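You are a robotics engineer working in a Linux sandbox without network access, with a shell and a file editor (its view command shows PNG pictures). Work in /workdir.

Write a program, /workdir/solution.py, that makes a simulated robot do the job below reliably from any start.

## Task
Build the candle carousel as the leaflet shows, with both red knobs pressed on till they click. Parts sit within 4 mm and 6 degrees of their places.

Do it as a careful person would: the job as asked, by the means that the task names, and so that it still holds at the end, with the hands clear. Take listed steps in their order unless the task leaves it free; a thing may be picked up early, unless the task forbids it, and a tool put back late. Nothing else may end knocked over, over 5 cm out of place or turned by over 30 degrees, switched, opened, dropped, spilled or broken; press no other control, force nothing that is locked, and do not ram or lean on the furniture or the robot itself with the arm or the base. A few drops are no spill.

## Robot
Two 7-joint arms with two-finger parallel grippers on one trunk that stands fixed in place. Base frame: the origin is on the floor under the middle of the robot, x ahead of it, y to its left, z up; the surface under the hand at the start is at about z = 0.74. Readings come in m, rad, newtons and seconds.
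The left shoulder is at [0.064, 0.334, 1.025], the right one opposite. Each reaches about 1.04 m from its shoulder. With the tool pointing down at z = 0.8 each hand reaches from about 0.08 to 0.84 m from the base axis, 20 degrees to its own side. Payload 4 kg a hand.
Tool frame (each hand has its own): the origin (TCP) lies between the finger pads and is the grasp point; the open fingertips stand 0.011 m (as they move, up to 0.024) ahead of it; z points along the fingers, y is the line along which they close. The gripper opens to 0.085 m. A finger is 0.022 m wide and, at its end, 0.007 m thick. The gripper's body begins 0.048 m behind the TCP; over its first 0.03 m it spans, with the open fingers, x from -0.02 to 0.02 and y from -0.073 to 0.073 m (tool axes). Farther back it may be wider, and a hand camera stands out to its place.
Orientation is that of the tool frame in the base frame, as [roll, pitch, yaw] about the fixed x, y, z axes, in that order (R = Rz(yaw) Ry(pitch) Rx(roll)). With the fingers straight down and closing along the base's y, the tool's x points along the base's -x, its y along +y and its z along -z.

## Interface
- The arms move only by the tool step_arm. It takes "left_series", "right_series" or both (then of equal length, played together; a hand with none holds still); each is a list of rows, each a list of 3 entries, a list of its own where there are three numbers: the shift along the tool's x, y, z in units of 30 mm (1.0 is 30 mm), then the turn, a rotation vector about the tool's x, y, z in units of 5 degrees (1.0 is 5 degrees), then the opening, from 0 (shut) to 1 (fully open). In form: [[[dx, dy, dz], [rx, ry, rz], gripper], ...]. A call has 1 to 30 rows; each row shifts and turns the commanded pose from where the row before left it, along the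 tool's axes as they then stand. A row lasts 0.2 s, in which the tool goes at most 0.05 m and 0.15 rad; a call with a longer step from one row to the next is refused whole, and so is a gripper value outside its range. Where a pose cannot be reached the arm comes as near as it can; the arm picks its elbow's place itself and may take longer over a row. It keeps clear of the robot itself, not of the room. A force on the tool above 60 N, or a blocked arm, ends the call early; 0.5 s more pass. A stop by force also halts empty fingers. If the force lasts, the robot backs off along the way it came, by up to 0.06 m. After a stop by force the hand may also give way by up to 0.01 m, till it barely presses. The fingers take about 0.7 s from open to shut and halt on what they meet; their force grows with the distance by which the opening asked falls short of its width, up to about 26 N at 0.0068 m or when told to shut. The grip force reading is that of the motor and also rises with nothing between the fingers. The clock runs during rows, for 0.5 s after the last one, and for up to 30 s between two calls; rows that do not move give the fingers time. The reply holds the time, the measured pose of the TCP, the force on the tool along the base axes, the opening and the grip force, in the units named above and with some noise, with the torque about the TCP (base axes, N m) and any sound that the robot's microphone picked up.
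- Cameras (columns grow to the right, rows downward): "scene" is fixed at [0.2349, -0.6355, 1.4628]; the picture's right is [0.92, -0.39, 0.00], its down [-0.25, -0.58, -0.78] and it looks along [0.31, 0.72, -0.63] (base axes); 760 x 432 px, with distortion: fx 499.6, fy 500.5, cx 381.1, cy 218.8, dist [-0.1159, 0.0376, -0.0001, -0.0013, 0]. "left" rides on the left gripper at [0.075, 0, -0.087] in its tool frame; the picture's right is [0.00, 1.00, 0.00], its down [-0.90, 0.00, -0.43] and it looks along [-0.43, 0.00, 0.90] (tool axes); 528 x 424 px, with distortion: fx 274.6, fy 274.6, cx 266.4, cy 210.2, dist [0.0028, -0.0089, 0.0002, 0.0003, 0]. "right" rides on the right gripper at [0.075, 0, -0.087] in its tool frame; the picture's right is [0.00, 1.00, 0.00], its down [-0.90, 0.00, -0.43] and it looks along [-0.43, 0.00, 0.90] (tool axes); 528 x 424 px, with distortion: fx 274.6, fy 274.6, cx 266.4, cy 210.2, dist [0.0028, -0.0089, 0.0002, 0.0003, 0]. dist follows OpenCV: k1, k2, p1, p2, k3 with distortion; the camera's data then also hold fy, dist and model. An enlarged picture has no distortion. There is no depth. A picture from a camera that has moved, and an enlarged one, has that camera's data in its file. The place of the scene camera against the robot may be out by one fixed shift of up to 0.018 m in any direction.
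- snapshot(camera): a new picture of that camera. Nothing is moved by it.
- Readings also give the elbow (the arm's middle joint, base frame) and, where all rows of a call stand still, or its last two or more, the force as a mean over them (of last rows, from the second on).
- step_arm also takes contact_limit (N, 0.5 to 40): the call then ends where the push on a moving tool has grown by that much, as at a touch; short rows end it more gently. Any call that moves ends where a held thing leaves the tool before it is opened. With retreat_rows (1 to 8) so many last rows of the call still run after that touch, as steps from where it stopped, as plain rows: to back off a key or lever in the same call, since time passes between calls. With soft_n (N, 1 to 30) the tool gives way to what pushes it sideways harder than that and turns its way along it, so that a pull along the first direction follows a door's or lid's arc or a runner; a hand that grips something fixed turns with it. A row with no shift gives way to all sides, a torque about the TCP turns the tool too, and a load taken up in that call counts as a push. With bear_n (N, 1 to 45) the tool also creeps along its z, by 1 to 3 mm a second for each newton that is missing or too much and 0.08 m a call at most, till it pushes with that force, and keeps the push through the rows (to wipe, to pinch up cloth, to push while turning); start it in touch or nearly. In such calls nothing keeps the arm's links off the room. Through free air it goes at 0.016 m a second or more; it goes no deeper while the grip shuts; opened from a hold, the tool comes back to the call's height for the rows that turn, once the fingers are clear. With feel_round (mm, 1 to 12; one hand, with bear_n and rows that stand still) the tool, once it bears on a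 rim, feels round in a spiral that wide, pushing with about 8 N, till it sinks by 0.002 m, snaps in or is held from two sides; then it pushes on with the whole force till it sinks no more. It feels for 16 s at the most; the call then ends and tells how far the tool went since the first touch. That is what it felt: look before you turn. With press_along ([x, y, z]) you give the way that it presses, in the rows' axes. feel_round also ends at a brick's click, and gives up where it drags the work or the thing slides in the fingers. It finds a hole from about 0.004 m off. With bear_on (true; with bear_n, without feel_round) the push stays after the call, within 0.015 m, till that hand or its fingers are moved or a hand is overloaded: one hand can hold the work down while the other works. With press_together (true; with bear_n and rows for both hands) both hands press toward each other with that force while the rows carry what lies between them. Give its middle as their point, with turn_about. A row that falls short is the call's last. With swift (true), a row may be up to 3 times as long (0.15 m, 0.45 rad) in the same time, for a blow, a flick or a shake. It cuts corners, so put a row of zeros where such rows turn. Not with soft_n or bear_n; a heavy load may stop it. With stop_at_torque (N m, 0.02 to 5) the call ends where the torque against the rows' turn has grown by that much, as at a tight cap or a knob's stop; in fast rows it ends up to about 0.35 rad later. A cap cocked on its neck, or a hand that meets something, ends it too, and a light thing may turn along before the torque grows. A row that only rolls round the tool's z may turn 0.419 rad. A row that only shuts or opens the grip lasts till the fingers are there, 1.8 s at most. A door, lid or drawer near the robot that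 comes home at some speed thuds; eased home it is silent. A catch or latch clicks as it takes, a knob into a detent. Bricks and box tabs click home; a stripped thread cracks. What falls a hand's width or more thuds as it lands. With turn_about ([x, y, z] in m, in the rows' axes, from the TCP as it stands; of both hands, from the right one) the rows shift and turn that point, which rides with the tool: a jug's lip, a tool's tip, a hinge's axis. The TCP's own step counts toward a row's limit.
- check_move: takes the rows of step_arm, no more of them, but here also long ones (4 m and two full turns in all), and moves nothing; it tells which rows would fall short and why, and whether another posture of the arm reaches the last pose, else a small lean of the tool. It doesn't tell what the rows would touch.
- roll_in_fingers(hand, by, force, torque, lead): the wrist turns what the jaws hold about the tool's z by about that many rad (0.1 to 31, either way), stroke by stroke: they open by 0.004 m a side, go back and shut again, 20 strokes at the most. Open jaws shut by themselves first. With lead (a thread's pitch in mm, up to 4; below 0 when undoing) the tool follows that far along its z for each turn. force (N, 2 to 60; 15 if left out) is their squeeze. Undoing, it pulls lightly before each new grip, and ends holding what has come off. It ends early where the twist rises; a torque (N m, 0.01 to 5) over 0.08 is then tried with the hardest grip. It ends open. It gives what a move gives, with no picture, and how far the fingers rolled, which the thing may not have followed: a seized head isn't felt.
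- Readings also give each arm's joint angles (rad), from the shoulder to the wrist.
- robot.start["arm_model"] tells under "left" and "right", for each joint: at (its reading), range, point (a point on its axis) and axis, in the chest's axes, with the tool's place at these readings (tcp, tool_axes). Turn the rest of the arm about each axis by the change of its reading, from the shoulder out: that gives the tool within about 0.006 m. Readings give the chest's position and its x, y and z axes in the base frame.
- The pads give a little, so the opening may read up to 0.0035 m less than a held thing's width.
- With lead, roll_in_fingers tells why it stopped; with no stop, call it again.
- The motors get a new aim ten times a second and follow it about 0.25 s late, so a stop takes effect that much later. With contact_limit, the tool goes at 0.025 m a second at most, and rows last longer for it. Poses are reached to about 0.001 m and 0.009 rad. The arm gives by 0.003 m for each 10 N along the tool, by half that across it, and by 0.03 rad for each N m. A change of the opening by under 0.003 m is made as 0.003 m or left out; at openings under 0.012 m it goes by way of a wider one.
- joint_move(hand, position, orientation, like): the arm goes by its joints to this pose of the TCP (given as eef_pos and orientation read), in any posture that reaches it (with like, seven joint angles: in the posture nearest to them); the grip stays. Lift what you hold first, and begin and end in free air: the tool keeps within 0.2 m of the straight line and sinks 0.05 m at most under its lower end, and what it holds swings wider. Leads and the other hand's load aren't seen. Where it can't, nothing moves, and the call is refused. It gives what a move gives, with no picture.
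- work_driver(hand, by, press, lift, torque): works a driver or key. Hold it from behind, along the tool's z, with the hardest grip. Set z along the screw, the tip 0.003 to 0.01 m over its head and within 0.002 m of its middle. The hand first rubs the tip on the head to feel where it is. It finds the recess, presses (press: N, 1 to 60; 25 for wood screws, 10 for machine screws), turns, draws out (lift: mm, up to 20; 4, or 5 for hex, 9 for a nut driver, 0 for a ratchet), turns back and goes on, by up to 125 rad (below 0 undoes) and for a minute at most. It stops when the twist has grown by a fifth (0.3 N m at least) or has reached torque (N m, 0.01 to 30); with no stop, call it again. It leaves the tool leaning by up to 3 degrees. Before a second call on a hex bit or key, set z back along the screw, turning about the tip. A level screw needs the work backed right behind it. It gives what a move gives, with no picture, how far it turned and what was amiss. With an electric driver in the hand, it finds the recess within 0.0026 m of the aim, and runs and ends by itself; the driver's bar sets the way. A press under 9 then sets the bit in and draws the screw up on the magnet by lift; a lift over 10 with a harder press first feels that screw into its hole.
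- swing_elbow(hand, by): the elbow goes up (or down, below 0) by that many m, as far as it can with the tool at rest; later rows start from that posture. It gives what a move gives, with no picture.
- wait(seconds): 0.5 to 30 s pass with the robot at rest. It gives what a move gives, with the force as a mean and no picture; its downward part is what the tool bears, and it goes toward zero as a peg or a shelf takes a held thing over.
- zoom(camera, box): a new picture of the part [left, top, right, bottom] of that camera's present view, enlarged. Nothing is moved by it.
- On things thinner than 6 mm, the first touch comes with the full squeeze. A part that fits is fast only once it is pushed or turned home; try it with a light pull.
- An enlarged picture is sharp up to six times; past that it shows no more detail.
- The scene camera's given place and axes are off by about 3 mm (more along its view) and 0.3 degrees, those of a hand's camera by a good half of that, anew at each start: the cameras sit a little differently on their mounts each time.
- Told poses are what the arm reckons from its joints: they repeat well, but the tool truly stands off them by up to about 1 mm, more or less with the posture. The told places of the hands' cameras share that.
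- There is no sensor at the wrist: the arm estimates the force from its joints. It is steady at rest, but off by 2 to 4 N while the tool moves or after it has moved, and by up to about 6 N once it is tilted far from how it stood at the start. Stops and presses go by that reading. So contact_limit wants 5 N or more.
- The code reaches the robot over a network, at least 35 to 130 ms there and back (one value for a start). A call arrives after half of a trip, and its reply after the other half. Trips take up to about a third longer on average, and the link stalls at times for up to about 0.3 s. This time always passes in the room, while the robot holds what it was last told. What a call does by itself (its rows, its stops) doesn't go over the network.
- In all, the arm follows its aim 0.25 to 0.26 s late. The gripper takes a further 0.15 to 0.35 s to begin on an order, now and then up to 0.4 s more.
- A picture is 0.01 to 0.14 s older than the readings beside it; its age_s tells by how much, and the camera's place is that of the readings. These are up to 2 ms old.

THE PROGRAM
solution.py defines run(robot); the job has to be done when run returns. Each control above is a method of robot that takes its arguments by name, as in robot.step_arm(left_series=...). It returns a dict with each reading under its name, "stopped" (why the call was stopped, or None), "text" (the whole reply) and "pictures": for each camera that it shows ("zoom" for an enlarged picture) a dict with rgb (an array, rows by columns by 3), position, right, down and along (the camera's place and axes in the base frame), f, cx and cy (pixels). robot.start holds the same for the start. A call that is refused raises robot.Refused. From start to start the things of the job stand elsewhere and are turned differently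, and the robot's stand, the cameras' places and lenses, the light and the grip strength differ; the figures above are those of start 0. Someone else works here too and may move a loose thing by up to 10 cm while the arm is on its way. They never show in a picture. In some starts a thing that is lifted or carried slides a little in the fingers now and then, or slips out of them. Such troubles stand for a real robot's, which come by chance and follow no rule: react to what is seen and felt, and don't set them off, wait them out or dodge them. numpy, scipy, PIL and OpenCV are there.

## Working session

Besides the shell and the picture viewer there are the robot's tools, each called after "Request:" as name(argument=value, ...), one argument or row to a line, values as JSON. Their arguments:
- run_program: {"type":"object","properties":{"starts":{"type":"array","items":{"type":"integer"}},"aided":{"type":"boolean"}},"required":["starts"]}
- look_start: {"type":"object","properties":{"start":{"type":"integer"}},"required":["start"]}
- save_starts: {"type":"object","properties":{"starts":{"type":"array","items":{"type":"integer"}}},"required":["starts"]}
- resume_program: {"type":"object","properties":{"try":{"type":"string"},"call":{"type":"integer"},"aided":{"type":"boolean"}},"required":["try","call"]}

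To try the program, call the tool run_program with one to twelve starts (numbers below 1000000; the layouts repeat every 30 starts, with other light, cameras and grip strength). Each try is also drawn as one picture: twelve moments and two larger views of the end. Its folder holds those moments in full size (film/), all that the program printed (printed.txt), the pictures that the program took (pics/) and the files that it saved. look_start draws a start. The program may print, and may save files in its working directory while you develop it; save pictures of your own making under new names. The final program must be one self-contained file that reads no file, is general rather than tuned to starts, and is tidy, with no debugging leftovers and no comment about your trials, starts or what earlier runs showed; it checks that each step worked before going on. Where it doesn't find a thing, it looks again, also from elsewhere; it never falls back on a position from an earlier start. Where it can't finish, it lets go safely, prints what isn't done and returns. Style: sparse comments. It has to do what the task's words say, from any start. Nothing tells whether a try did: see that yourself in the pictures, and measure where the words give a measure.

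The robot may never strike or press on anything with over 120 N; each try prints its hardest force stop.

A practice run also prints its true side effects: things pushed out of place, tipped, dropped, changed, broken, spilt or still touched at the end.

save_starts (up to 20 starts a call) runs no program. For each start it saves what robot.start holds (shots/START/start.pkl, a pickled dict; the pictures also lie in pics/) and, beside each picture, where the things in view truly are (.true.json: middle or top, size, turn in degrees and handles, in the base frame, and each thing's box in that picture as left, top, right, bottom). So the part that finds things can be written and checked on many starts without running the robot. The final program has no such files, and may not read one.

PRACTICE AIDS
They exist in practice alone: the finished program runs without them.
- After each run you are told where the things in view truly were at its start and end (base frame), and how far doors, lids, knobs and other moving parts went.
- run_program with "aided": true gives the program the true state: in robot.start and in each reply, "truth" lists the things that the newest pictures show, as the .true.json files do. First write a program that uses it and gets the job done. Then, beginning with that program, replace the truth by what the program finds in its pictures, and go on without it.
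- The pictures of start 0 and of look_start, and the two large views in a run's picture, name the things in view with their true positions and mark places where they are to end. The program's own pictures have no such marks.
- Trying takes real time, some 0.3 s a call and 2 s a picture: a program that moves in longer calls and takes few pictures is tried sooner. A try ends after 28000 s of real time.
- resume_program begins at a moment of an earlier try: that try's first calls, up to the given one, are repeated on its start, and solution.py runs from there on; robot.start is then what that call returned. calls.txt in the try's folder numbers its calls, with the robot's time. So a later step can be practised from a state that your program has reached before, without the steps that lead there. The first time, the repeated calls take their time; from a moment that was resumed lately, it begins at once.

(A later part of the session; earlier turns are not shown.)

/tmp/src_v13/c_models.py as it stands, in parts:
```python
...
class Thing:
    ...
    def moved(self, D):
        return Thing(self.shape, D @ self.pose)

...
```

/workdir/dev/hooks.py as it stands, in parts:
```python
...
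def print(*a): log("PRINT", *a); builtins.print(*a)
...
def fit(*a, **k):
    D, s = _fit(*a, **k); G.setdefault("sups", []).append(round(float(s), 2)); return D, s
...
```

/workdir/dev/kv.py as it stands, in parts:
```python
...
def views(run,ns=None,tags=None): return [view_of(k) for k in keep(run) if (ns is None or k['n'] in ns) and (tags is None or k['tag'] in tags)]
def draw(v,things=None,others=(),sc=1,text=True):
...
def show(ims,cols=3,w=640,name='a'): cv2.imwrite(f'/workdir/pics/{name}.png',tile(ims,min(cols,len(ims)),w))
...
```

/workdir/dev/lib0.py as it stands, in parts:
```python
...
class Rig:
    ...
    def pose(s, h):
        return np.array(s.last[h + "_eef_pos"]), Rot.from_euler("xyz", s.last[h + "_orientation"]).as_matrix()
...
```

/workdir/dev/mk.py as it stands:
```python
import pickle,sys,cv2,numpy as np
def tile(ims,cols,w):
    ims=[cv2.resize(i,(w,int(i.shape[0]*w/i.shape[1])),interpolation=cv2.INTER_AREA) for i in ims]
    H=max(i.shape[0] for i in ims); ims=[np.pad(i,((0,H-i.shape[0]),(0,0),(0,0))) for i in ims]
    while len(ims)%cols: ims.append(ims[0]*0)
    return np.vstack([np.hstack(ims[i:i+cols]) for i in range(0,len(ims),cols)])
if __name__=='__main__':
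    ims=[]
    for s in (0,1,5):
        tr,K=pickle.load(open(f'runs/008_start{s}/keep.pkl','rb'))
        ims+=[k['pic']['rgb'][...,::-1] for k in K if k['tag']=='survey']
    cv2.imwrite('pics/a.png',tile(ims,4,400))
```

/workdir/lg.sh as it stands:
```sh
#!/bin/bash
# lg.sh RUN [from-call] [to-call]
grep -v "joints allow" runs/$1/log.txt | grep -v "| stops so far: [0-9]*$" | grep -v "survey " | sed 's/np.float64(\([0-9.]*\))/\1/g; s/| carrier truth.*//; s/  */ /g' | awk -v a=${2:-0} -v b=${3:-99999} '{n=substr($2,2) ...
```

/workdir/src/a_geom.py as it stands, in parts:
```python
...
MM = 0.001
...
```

Request:
run_program(
  starts=[34,35,37,39,40,41],
  aided=true,
)

```text
start 34: the program ran to its end; ended at 811 s after 471 calls; force stops 0; side effects: none; picture: runs/017_start34/film.png
truly, at the start (base frame, m): carousel base middle [0.619, 0.082, 0.753], turned -97.0 degrees; carousel turntable middle [0.473, -0.202, 0.832], turned 95.0 degrees; turned fir tree middle [0.574, -0.364, 0.771], turned -152.0 degrees; turned snowman middle [0.493, -0.088, 0.769], turned 112.0 degrees; carousel pillar middle [0.687, -0.255, 0.825], turned -90.0 degrees; carousel pillar middle [0.687, -0.315, 0.825], turned -90.0 degrees; carousel bridge middle [0.472, 0.454, 0.745], turned 61.0 degrees; carousel fan middle [0.658, 0.423, 0.765], turned -88.0 degrees; carousel tealight middle [0.543, 0.261, 0.748], turned -43.0 degrees; carousel tealight middle [0.451, 0.037, 0.748], turned 17.0 degrees; ball knob middle [0.425, -0.294, 0.751], turned -6.0 degrees; ball knob middle [0.559, -0.223, 0.751], turned -64.0 degrees; spindle block middle [0.687, -0.225, 0.751], turned -90.0 degrees; box leaflet middle [0.861, -0.13, 0.873], turned 90.0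 degrees; carousel leaflet middle [0.874, 0.349, 0.873], turned -91.0 degrees
truly, at the end (base frame, m): carousel base middle [0.619, 0.082, 0.753], turned -97.0 degrees; carousel turntable middle [0.619, 0.083, 0.84], turned 82.0 degrees; turned fir tree middle [0.648, 0.079, 0.8], turned -54.0 degrees; turned snowman middle [0.589, 0.087, 0.798], turned -97.0 degrees; carousel pillar middle [0.628, 0.157, 0.823], turned 108.0 degrees; carousel pillar middle [0.61, 0.008, 0.823], turned 68.0 degrees; carousel bridge middle [0.619, 0.083, 0.885], turned 83.0 degrees; carousel fan middle [0.658, 0.423, 0.765], turned -88.0 degrees; carousel tealight middle [0.564, 0.141, 0.768], turned -68.0 degrees; carousel tealight middle [0.551, 0.038, 0.768], turned 26.0 degrees; ball knob middle [0.61, 0.009, 0.902], turned 21.0 degrees; ball knob middle [0.628, 0.157, 0.901], turned -24.0 degrees; spindle block middle [0.65, -0.218, 0.751], turned -112.0 degrees
truly, parts that move: brown pizza box right back ear turns from 90 (shut) to 0 (open) degrees: 0 at the start, 0 to 0 on the way, 0 at the end
the turntable has slipped out of the fingers; going at it again
the pillar has slipped out of the fingers; going at it again
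the pillar has slipped out of the fingers; going at it again
the pillar has slipped out of the fingers; going at it again
the left hand falls short of its place; going at it again
the bridge is not where it was expected; going at it again
the left hand falls short of its place; going at it again
the left hand falls short of its place; going at it again
the left hand falls short of its place; going at it again
the left hand falls short of its place; going at it again
the left hand falls short of its place; going at it again
the left hand falls short of its place; going at it again
the left hand falls short of its place; going at it again
the left hand falls short of its place; going at it again
the left hand falls short of its place; going at it again
Stopping: the left hand falls short of its place. Not done: a fan is not in place; a knob has not clicked.

start 35: the program ran to its end; ended at 1193 s after 445 calls; force stops 0; side effects: none; picture: runs/017_start35/film.png
truly, at the start (base frame, m): carousel base middle [0.607, -0.064, 0.753], turned 86.0 degrees; carousel turntable middle [0.596, -0.26, 0.827], turned 161.0 degrees; turned fir tree middle [0.606, -0.355, 0.771], turned -177.0 degrees; turned snowman middle [0.443, -0.148, 0.769], turned -44.0 degrees; carousel pillar middle [0.702, -0.377, 0.825], turned -91.0 degrees; carousel pillar middle [0.701, -0.437, 0.825], turned -91.0 degrees; carousel bridge middle [0.465, 0.228, 0.745], turned 117.0 degrees; carousel fan middle [0.65, 0.279, 0.765], turned -121.0 degrees; carousel tealight middle [0.657, 0.119, 0.748], turned -83.0 degrees; carousel tealight middle [0.452, -0.233, 0.748], turned 41.0 degrees; ball knob middle [0.674, -0.515, 0.751], turned 160.0 degrees; ball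 knob middle [0.511, -0.398, 0.751], turned -176.0 degrees; carousel leaflet middle [0.879, 0.18, 0.873], turned -90.0 degrees
truly, at the end (base frame, m): carousel base middle [0.607, -0.064, 0.753], turned 86.0 degrees; carousel turntable middle [0.607, -0.064, 0.84], turned 162.0 degrees; turned fir tree middle [0.606, -0.355, 0.771], turned -177.0 degrees; turned snowman middle [0.443, -0.148, 0.769], turned -44.0 degrees; carousel pillar middle [0.702, -0.377, 0.825], turned -91.0 degrees; carousel pillar middle [0.701, -0.437, 0.825], turned -91.0 degrees; carousel bridge middle [0.465, 0.228, 0.745], turned 117.0 degrees; carousel fan middle [0.65, 0.279, 0.765], turned -121.0 degrees; carousel tealight middle [0.657, 0.119, 0.748], turned -83.0 degrees; carousel tealight middle [0.452, -0.233, 0.748], turned 41.0 degrees; ball knob middle [0.674, -0.515, 0.751], turned 160.0 degrees; ball knob middle [0.511, -0.398, 0.751], turned -176.0 degrees; spindle block middle [0.702, -0.347, 0.751], turned -91.0 degrees
the turntable has slipped out of the fingers; going at it again
the turntable is not seen; going at it again
the turntable is not seen; going at it again
the turntable is not seen; going at it again
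the turntable is not seen; going at it again
the turntable is not seen; going at it again
the turntable is not seen; going at it again
the turntable is not seen; going at it again
Stopping: the turntable is not seen. Not done: a fan is not in place; a turntable is not in place; a pillar is not in place; a pillar is not in place; a bridge is not in place; a tealight is not in place; a tealight is not in place; a snowman is not in place; a tree is not in place; a knob is not in place; a knob is not in place.

start 37: the program ran to its end; ended at 916 s after 571 calls; force stops 0; side effects: none; picture: runs/017_start37/film.png
truly, at the start (base frame, m): carousel base middle [0.614, -0.021, 0.753], turned -4.0 degrees; carousel turntable middle [0.648, -0.519, 0.832], turned 127.0 degrees; turned fir tree middle [0.67, -0.186, 0.771], turned 73.0 degrees; turned snowman middle [0.593, -0.2, 0.769], turned 96.0 degrees; carousel pillar middle [0.66, -0.365, 0.825], turned -90.0 degrees; carousel pillar middle [0.66, -0.425, 0.825], turned -90.0 degrees; carousel bridge middle [0.449, 0.208, 0.745], turned -112.0 degrees; carousel fan middle [0.631, 0.249, 0.765], turned -27.0 degrees; carousel tealight middle [0.42, -0.032, 0.748], turned -162.0 degrees; carousel tealight middle [0.467, -0.2, 0.748], turned 85.0 degrees; ball knob middle [0.513, -0.396, 0.751], turned 96.0 degrees; ball knob middle [0.575, -0.365, 0.751], turned -107.0 degrees; spindle block middle [0.66, -0.335, 0.751], turned -90.0 degrees; carousel leaflet middle [0.879, 0.209, 0.873], turned -89.0 degrees
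truly, at the end (base frame, m): carousel base middle [0.614, -0.021, 0.753], turned -4.0 degrees; carousel turntable middle [0.613, -0.021, 0.84], turned -4.0 degrees; turned fir tree middle [0.615, 0.009, 0.8], turned -51.0 degrees; turned snowman middle [0.612, -0.051, 0.798], turned -3.0 degrees; carousel pillar middle [0.539, -0.016, 0.823], turned -48.0 degrees; carousel pillar middle [0.689, -0.025, 0.823], turned -63.0 degrees; carousel bridge middle [0.614, -0.021, 0.885], turned 176.0 degrees; carousel fan middle [0.631, 0.249, 0.765], turned -27.0 degrees; carousel tealight middle [0.558, -0.079, 0.768], turned -149.0 degrees; carousel tealight middle [0.662, -0.085, 0.768], turned 101.0 degrees; ball knob middle [0.736, -0.071, 0.75], turned -138.0 degrees; ball knob middle [0.575, -0.365, 0.751], turned -107.0 degrees; spindle block middle [0.66, -0.335, 0.751], turned -90.0 degrees
truly, parts that move: brown pizza box right lid wing turns from 90 (shut) to 0 (open) degrees: 0 at the start, 0 to 0 on the way, 0 at the end; brown pizza box right back ear turns from 90 (shut) to 0 (open) degrees: 0 at the start, 0 to 0 on the way, 0 at the end; brown pizza box right side turns from 90 (shut) to 0 (open) degrees: 0 at the start, 0 to 0 on the way, 0 at the end
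the turntable has slipped out of the fingers; going at it again
the tealight does not sit right; going at it again
the tealight does not sit right; going at it again
the tealight does not sit right; going at it again
the knob has slipped out of the fingers; going at it again
the knob is not where it was expected; going at it again
the knob does not go into its place; going at it again
the knob does not go into its place; going at it again
the knob does not go into its place; going at it again
the knob is not where it was expected; going at it again
the knob is not where it was expected; going at it again
there is no way to take hold of the knob; going at it again
Stopping: there is no way to take hold of the knob. Not done: a fan is not in place; a knob is not in place; a knob is not in place.

start 39: the program ran to its end; ended at 236 s after 127 calls; force stops 0; side effects: none; picture: runs/017_start39/film.png
truly, at the start (base frame, m): carousel base middle [0.629, -0.034, 0.753], turned -86.0 degrees; carousel turntable middle [0.585, -0.224, 0.827], turned 80.0 degrees; turned fir tree middle [0.456, -0.081, 0.771], turned 129.0 degrees; turned snowman middle [0.501, -0.264, 0.769], turned 51.0 degrees; carousel pillar middle [0.665, -0.357, 0.825], turned -86.0 degrees; carousel pillar middle [0.67, -0.417, 0.825], turned -86.0 degrees; carousel bridge middle [0.478, 0.308, 0.745], turned 81.0 degrees; carousel fan middle [0.651, 0.26, 0.765], turned -107.0 degrees; carousel tealight middle [0.44, 0.079, 0.748], turned -34.0 degrees; carousel tealight middle [0.536, -0.43, 0.748], turned 162.0 degrees; ball knob middle [0.452, -0.15, 0.751], turned -151.0 degrees; ball knob middle [0.537, -0.489, 0.751], turned -59.0 degrees; spindle block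 middle [0.663, -0.327, 0.751], turned -86.0 degrees; box leaflet middle [0.861, -0.28, 0.873], turned 90.0 degrees
truly, at the end (base frame, m): carousel base middle [0.629, -0.034, 0.753], turned -86.0 degrees; carousel turntable middle [0.629, -0.034, 0.84], turned 109.0 degrees; turned fir tree middle [0.456, -0.081, 0.771], turned 129.0 degrees; turned snowman middle [0.512, -0.298, 0.752], turned -169.0 degrees; carousel pillar middle [0.665, -0.357, 0.825], turned -86.0 degrees; carousel pillar middle [0.67, -0.417, 0.825], turned -86.0 degrees; carousel bridge middle [0.478, 0.308, 0.745], turned 81.0 degrees; carousel fan middle [0.651, 0.26, 0.765], turned -107.0 degrees; carousel tealight middle [0.44, 0.079, 0.748], turned -34.0 degrees; carousel tealight middle [0.536, -0.43, 0.748], turned 162.0 degrees; ball knob middle [0.452, -0.15, 0.751], turned -151.0 degrees; ball knob middle [0.537, -0.489, 0.751], turned -59.0 degrees; spindle block middle [0.663, -0.327, 0.751], turned -86.0 degrees; box leaflet middle [0.861, -0.28, 0.873], turned 90.0 degrees
the snowman has slipped out of the fingers; going at it again
CRASH ful=lambda stood: onward(stood, dearest)):
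       ~~~~~~~~~~^^^^^^^^^^^^^^^^^^^^^^^^^^^^^^^^^^^^^^^^^^^^^^^^^^^
  File "solution.py", line 1831, in g
    if after: after(self, r, st, *a, **k)
              ~~~~~^^^^^^^^^^^^^^^^^^^^^^
TypeError: <lambda>() got an unexpected keyword argument 'useful'

start 40: the program ran to its end; ended at 783 s after 440 calls; force stops 0; side effects: none; picture: runs/017_start40/film.png
truly, at the start (base frame, m): carousel base middle [0.634, 0.049, 0.753], turned -88.0 degrees; carousel turntable middle [0.578, -0.164, 0.828], turned 151.0 degrees; turned fir tree middle [0.432, 0.005, 0.771], turned 177.0 degrees; turned snowman middle [0.494, -0.391, 0.769], turned -98.0 degrees; carousel pillar middle [0.663, -0.249, 0.825], turned -84.0 degrees; carousel pillar middle [0.67, -0.309, 0.825], turned -84.0 degrees; carousel bridge middle [0.504, 0.422, 0.745], turned -64.0 degrees; carousel fan middle [0.659, 0.386, 0.765], turned -90.0 degrees; carousel tealight middle [0.573, 0.229, 0.748], turned 57.0 degrees; carousel tealight middle [0.549, -0.272, 0.748], turned -142.0 degrees; ball knob middle [0.46, -0.312, 0.751], turned -23.0 degrees; ball knob middle [0.582, -0.402, 0.751], turned -121.0 degrees; spindle block middle [0.66, -0.22, 0.751], turned -84.0 degrees; carousel leaflet middle [0.873, 0.259, 0.873], turned -92.0 degrees; box leaflet middle [0.861, -0.18, 0.873], turned 90.0 degrees
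truly, at the end (base frame, m): carousel base middle [0.634, 0.049, 0.753], turned -88.0 degrees; carousel turntable middle [0.634, 0.049, 0.84], turned -88.0 degrees; turned fir tree middle [0.664, 0.05, 0.8], turned -158.0 degrees; turned snowman middle [0.604, 0.048, 0.798], turned -89.0 degrees; carousel pillar middle [0.631, 0.124, 0.823], turned 116.0 degrees; carousel pillar middle [0.637, -0.026, 0.823], turned -84.0 degrees; carousel bridge middle [0.634, 0.049, 0.885], turned -88.0 degrees; carousel fan middle [0.635, 0.049, 0.939], turned -133.0 degrees; carousel tealight middle [0.57, 0.099, 0.768], turned 46.0 degrees; carousel tealight middle [0.574, -0.005, 0.768], turned -111.0 degrees; ball knob middle [0.631, 0.124, 0.901], turned 24.0 degrees; ball knob middle [0.637, -0.026, 0.901], turned -89.0 degrees; spindle block middle [0.66, -0.22, 0.751], turned -84.0 degrees
truly, parts that move: brown pizza box right back ear turns from 90 (shut) to 0 (open) degrees: 0 at the start, 0 to 0 on the way, 0 at the end
the tree has slipped out of the fingers; going at it again
the pillar has slipped out of the fingers; going at it again
the pillar has slipped out of the fingers; going at it again

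start 41: the program ran to its end; ended at 590 s after 295 calls; force stops 0; side effects: none; picture: runs/017_start41/film.png
truly, at the start (base frame, m): carousel base middle [0.637, 0.038, 0.753], turned -91.0 degrees; carousel turntable middle [0.677, -0.178, 0.842], turned -65.0 degrees; turned fir tree middle [0.466, -0.278, 0.771], turned 103.0 degrees; turned snowman middle [0.491, -0.071, 0.769], turned -35.0 degrees; carousel pillar middle [0.67, -0.267, 0.825], turned -95.0 degrees; carousel pillar middle [0.664, -0.327, 0.825], turned -95.0 degrees; carousel bridge middle [0.498, 0.28, 0.745], turned -113.0 degrees; carousel fan middle [0.662, 0.272, 0.765], turned -79.0 degrees; carousel tealight middle [0.484, -0.218, 0.748], turned -96.0 degrees; carousel tealight middle [0.543, -0.312, 0.748], turned -153.0 degrees; ball knob middle [0.649, -0.429, 0.751], turned -164.0 degrees; ball knob middle [0.555, -0.197, 0.751], turned -144.0 degrees; spindle block middle [0.672, -0.237, 0.751], turned -95.0 degrees; carousel leaflet middle [0.879, 0.28, 0.873], turned -90.0 degrees; box leaflet middle [0.861, -0.18, 0.873], turned 90.0 degrees
truly, at the end (base frame, m): carousel base middle [0.637, 0.038, 0.753], turned -91.0 degrees; carousel turntable middle [0.677, -0.178, 0.842], turned -65.0 degrees; turned fir tree middle [0.466, -0.278, 0.771], turned 103.0 degrees; turned snowman middle [0.491, -0.071, 0.769], turned -35.0 degrees; carousel pillar middle [0.67, -0.267, 0.825], turned -95.0 degrees; carousel pillar middle [0.664, -0.327, 0.825], turned -95.0 degrees; carousel bridge middle [0.498, 0.28, 0.745], turned -113.0 degrees; carousel fan middle [0.662, 0.272, 0.765], turned -79.0 degrees; carousel tealight middle [0.484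, -0.218, 0.748], turned -96.0 degrees; carousel tealight middle [0.543, -0.312, 0.748], turned -153.0 degrees; ball knob middle [0.649, -0.429, 0.751], turned -164.0 degrees; ball knob middle [0.555, -0.197, 0.751], turned -144.0 degrees; spindle block middle [0.672, -0.237, 0.751], turned -95.0 degrees
the base is not seen well enough to check the camera; going at it again
the base is not seen well enough to check the camera; going at it again
the base is not seen well enough to check the camera; going at it again
the base is not seen well enough to check the camera; going at it again
the base is not seen well enough to check the camera; going at it again
the base is not seen well enough to check the camera; going at it again
the base is not seen well enough to check the camera; going at it again
the base is not seen well enough to check the camera; going at it again
Stopping: the base is not seen well enough to check the camera. Not done: a fan is not in place; a turntable is not in place; a pillar is not in place; a pillar is not in place; a bridge is not in place; a tealight is not in place; a tealight is not in place; a snowman is not in place; a tree is not in place; a knob is not in place; a knob is not in place.
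```

```bash
cd /workdir && ./lg.sh 017_start41 | head -30; cat dev/kv.py; cd dev; python3 kv.py 017_start41: | head -30
```

```text
 0.0 #0 DROPS ['snowman', 'tealight']
 4.9 #2 reply swing_elbow | left hand out of reach, approached as far as the arm can: row 1
 13.7 #5 reply swing_elbow | right hand out of reach, approached as far as the arm can: row 1
 80.0 #37 PRINT the base is not seen well enough to check the camera; going at it again
 140.0 #67 PRINT the base is not seen well enough to check the camera; going at it again
 203.7 #100 PRINT the base is not seen well enough to check the camera; going at it again
 268.9 #134 PRINT the base is not seen well enough to check the camera; going at it again
 332.2 #167 PRINT the base is not seen well enough to check the camera; going at it again
 394.6 #199 PRINT the base is not seen well enough to check the camera; going at it again
 458.5 #231 PRINT the base is not seen well enough to check the camera; going at it again
 522.4 #263 PRINT the base is not seen well enough to check the camera; going at it again
 586.4 #294 PRINT Stopping: the base is not seen well enough to check the camera. Not done: a fan is not in place; a turntable is not in place; a pillar is not in place; a pillar is not in place; a bridge is no
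 590.4 #295 END cpu 157
import pickle,sys,glob,time
exec(''.join(open(f).read() for f in sorted(glob.glob('/workdir/src/[a-i]_*.py'))))
from mk import tile
np.set_printoptions(precision=2,suppress=True,linewidth=200)
SH={s.name:s for s in (BASE,TURNTABLE,BRIDGE,TREE,SNOWMAN,TEALIGHT,PILLAR,KNOB,FAN,BLOCK)}
NAMES={'carousel base':BASE,'carousel turntable':TURNTABLE,'turned fir tree':TREE,'turned snowman':SNOWMAN,'carousel pillar':PILLAR,'carousel bridge':BRIDGE,'carousel fan':FAN,'carousel tealight':TEALIGHT,'ball knob':KNOB,'spindle block':BLOCK}
class FA: pass
def view_of(k):
    a=FA(); a.name=k['hand']; a.pose=k['pose']; a.width=k['width']; a.camera_error,a.offset,a.table_colour=k['cal']
    p=k['pic']; T=p['told']
    v=View(dict(rgb=cv2.imdecode(p['rgb'],1),f=p['f'],cx=p['centre'][0],cy=p['centre'][1],right=T[:3,0],down=T[:3,1],along=T[:3,2],position=T[:3,3]),a)
    v.k=k; v.n=k['n']; v.tag=k['tag']; v.things=[Thing(SH[n],P) for n,P in k['things']]
    v.held=v.things[k['held']] if k['held'] is not None else None; v.built=v.things[:k['nbuilt']]
    return v
def keep(run): return pickle.load(open(f'/workdir/runs/{run}/keep.pkl','rb'))
def views(run,ns=None,tags=None): return [view_of(k) for k in keep(run) if (ns is None or k['n'] in ns) and (tags is None or k['tag'] in tags)]
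def draw(v,things=None,others=(),sc=1,text=True):
    things=v.things if things is None else things
    im=cv2.resize(v.rgb[...,::-1],None,fx=sc,fy=sc,interpolation=cv2.INTER_CUBIC).copy()
    for t in things:
        P,n=v.edges_of([t],[o for o in [*things,*others] if o is not t])
        if len(P)==0: continue
        off,m=v.match(P,n,0.2*MM); uv,size=v.project(P)
        for (x,y),o,mm,z in zip(uv,off,m,size):
            ok=mm>0.25 and abs(o)<max(0.45*MM,1.2*z)
            cv2.circle(im,(int(((x+0.5)*sc-0.5)*16),int(((y+0.5)*sc-0.5)*16)),14,(0,255,0) if ok else (255,0,255),-1,cv2.LINE_AA,4)
    if text: cv2.putText(im,f'{v.n} {v.tag} {v.arm.name[0]}',(8,24),0,0.8,(0,255,255),2)
    return im
PAL=np.array([[0,0,255],[0,255,0],[0,140,200],[255,255,255],[255,0,200],[0,0,0],[255,255,0],[90,40,0]])
def classes(v): return np.clip(v.colours@PAL,0,255).astype(np.uint8)
def show(ims,cols=3,w=640,name='a'): cv2.imwrite(f'/workdir/pics/{name}.png',tile(ims,min(cols,len(ims)),w))
if __name__=='__main__':
    ims=[]
    for a in sys.argv[1:]:
        if a.startswith('-'): continue
        run,ns=a.split(':')
        if ns=='': print([(k['n'],k['tag']) for k in keep(run)]); continue
        for v in views(run,set(map(int,ns.split(',')))):
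            ims.append(draw(v,[] if '-raw' in sys.argv else None,sc=2))
            if '-c' in sys.argv: ims.append(classes(v))
    if ims: show(ims,2 if len(ims)<=4 else 3,900 if len(ims)<=4 else 640)
[(9, 'overview'), (10, 'overview'), (13, 'overview'), (14, 'overview'), (17, 'overview'), (18, 'overview'), (21, 'overview'), (22, 'overview'), (26, 'circle'), (28, 'circle'), (31, 'circle'), (35, 'circle'), (37, 'circle'), (39, 'overview'), (40, 'overview'), (42, 'overview'), (43, 'overview'), (46, 'overview'), (47, 'overview'), (50, 'overview'), (51, 'overview'), (55, 'circle'), (57, 'circle'), (60, 'circle'), (64, 'circle'), (67, 'circle'), (70, 'overview'), (71, 'overview'), (74, 'overview'), (75, 'overview'), (80, 'overview'), (81, 'overview'), (84, 'overview'), (85, 'overview'), (89, 'circle'), (92, 'circle'), (94, 'circle'), (98, 'circle'), (100, 'circle'), (103, 'overview'), (104, 'overview'), (107, 'overview'), (108, 'overview'), (112, 'overview'), (113, 'overview'), (116, 'overview'), (117, 'overview'), (122, 'circle'), (125, 'circle'), (128, 'circle'), (132, 'circle'), (134, 'circle'), (136, 'overview'), (137, 'overview'), (140, 'overview'), (141, 'overview'), (146, 'overview'), (147, 'overview'), (149, 'overview'), (150, 'overview'), (154, 'circle'), (157, 'circle'), (160, 'circle'), (164, 'circle'), (167, 'circle'), (170, 'overview'), (171, 'overview'), (173, 'overview'), (174, 'overview'), (179, 'overview'), (180, 'overview'), (182, 'overview'), (183, 'overview'), (187, 'circle'), (190, 'circle'), (193, 'circle'), (197, 'circle'), (199, 'circle'), (202, 'overview'), (203, 'overview'), (205, 'overview'), (206, 'overview'), (210, 'overview'), (211, 'overview'), (213, 'overview'), (214, 'overview'), (219, 'circle'), (222, 'circle'), (225, 'circle'), (229, 'circle'),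 (231, 'circle'), (234, 'overview'), (235, 'overview'), (238, 'overview'), (239, 'overview'), (243, 'overview'), (244, 'overview'), (246, 'overview'), (247, 'overview'), (251, 'circle'), (254, 'circle'), (257, 'circle'), (261, 'circle'), (263, 'circle'), (266, 'overview'), (267, 'overview'), (270, 'overview'), (271, 'overview'), (275, 'overview'), (276, 'overview'), (279, 'overview'), (280, 'overview'), (283, 'circle'), (286, 'circle'), (288, 'circle'), (292, 'circle'), (294, 'circle')]
```

View /workdir/runs/017_start41/film.png

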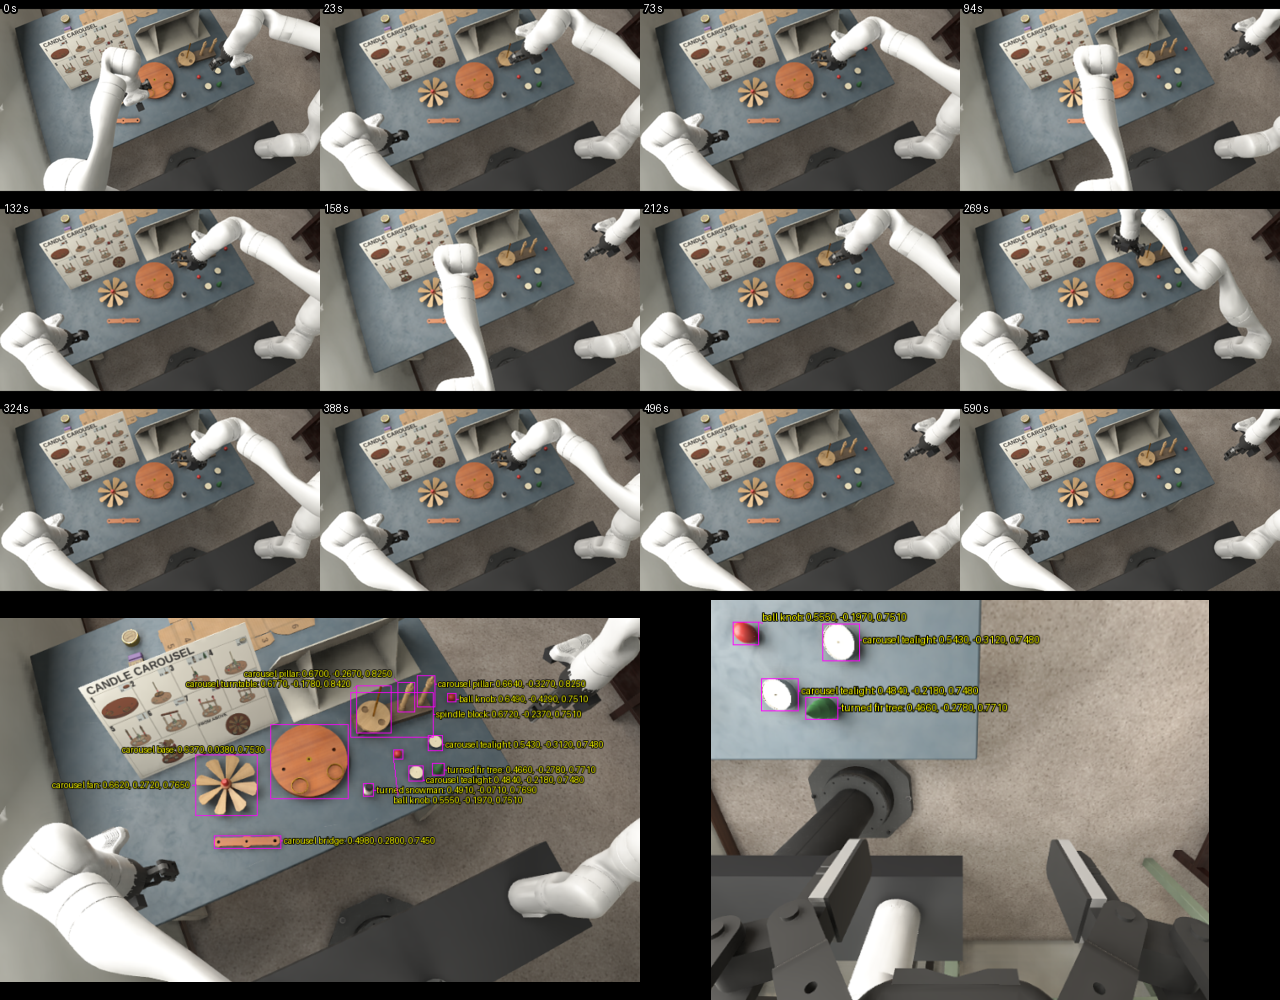

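```bash
cd /workdir/dev; python3 kv.py 017_start41:13,22,26 -c; python3 - <<'E'
from kv import *
vs=views('017_start41',{9,10,13,14,17,18,21,22,26})
print(vs[-1].things[0].pose[:3,3], vs[0].arm.table_colour, vs[5].arm.table_colour)
E
```

```text
[0.64 0.04 0.74] [-0.02  5.04  0.  ] [-0.08  5.12  0.03]
```

View /workdir/pics/a.png

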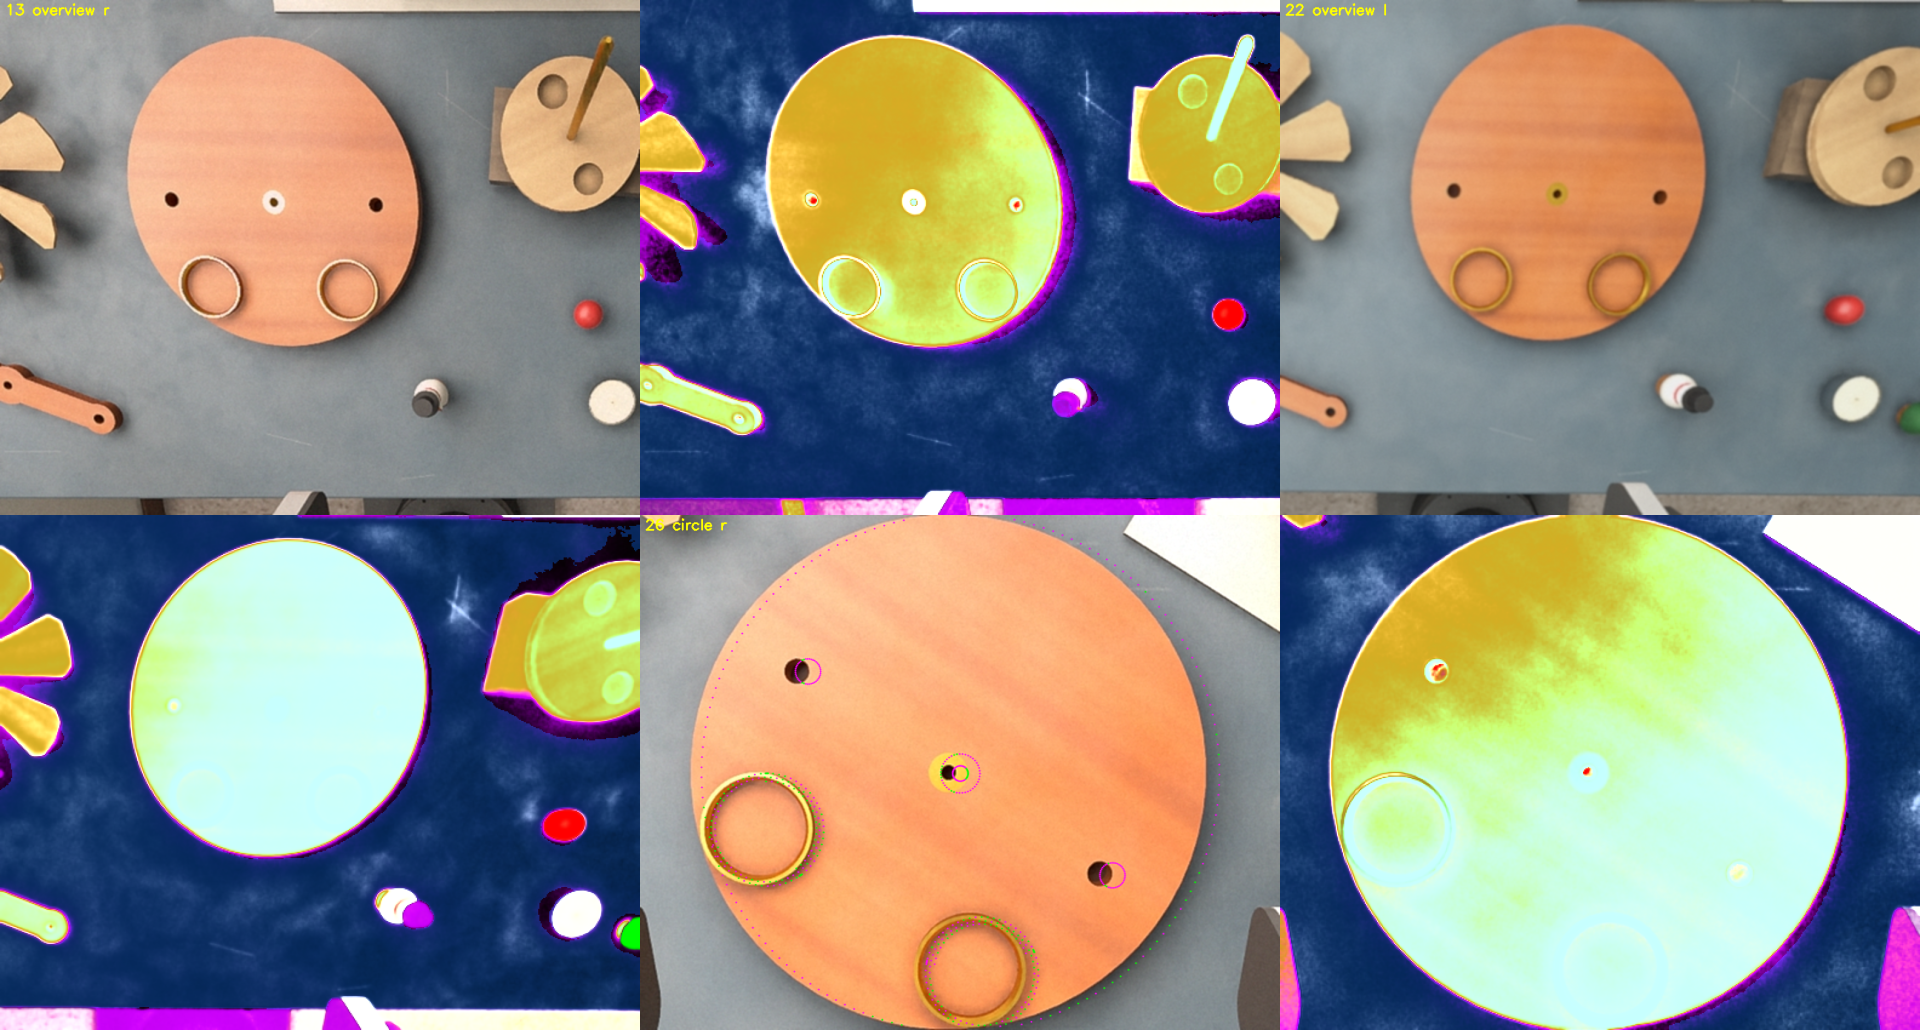

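```bash
cd /workdir/dev; cat > s1.py <<'E'
from kv import *
vs=views('017_start41',{26,28,31,35,37})
ims=[]
for v in vs:
    base=v.things[0]; found=base
    print([x['centre'] for x in v.k['truth'] if 'base' in x['name']], base.pose[:3,3]*1000)
    for spread in (4*MM,MM):
        D,s=fit([found],[v],(6,6,4,1,1,3),spread=spread); found=found.moved(D)
        print(v.n,spread,round(s,2),(found.pose-base.pose)[:3,3]*1000)
    ims.append(draw(v,[found],sc=2))
show(ims)
E
python3 s1.py
```

```text
[[0.637, 0.038, 0.753]] [638.16  35.32 740.  ]
26 0.004 0.71 [-2.22  4.25 -2.1 ]
26 0.001 0.96 [-2.34  4.39 -1.96]
[[0.637, 0.038, 0.753]] [638.16  35.32 740.  ]
28 0.004 0.95 [-0.3   0.39 -1.07]
28 0.001 0.95 [-0.29  0.39 -1.08]
[[0.637, 0.038, 0.753]] [638.16  35.32 740.  ]
31 0.004 0.97 [ 2.43  1.88 -0.04]
31 0.001 0.97 [ 2.43  1.88 -0.04]
[[0.637, 0.038, 0.753]] [638.16  35.32 740.  ]
35 0.004 0.37 [ 1.14  2.74 -0.26]
35 0.001 0.43 [ 1.19  3.03 -0.28]
[[0.637, 0.038, 0.753]] [638.16  35.32 740.  ]
37 0.004 0.4 [0.39 2.39 0.86]
37 0.001 0.42 [0.13 2.92 0.21]
```

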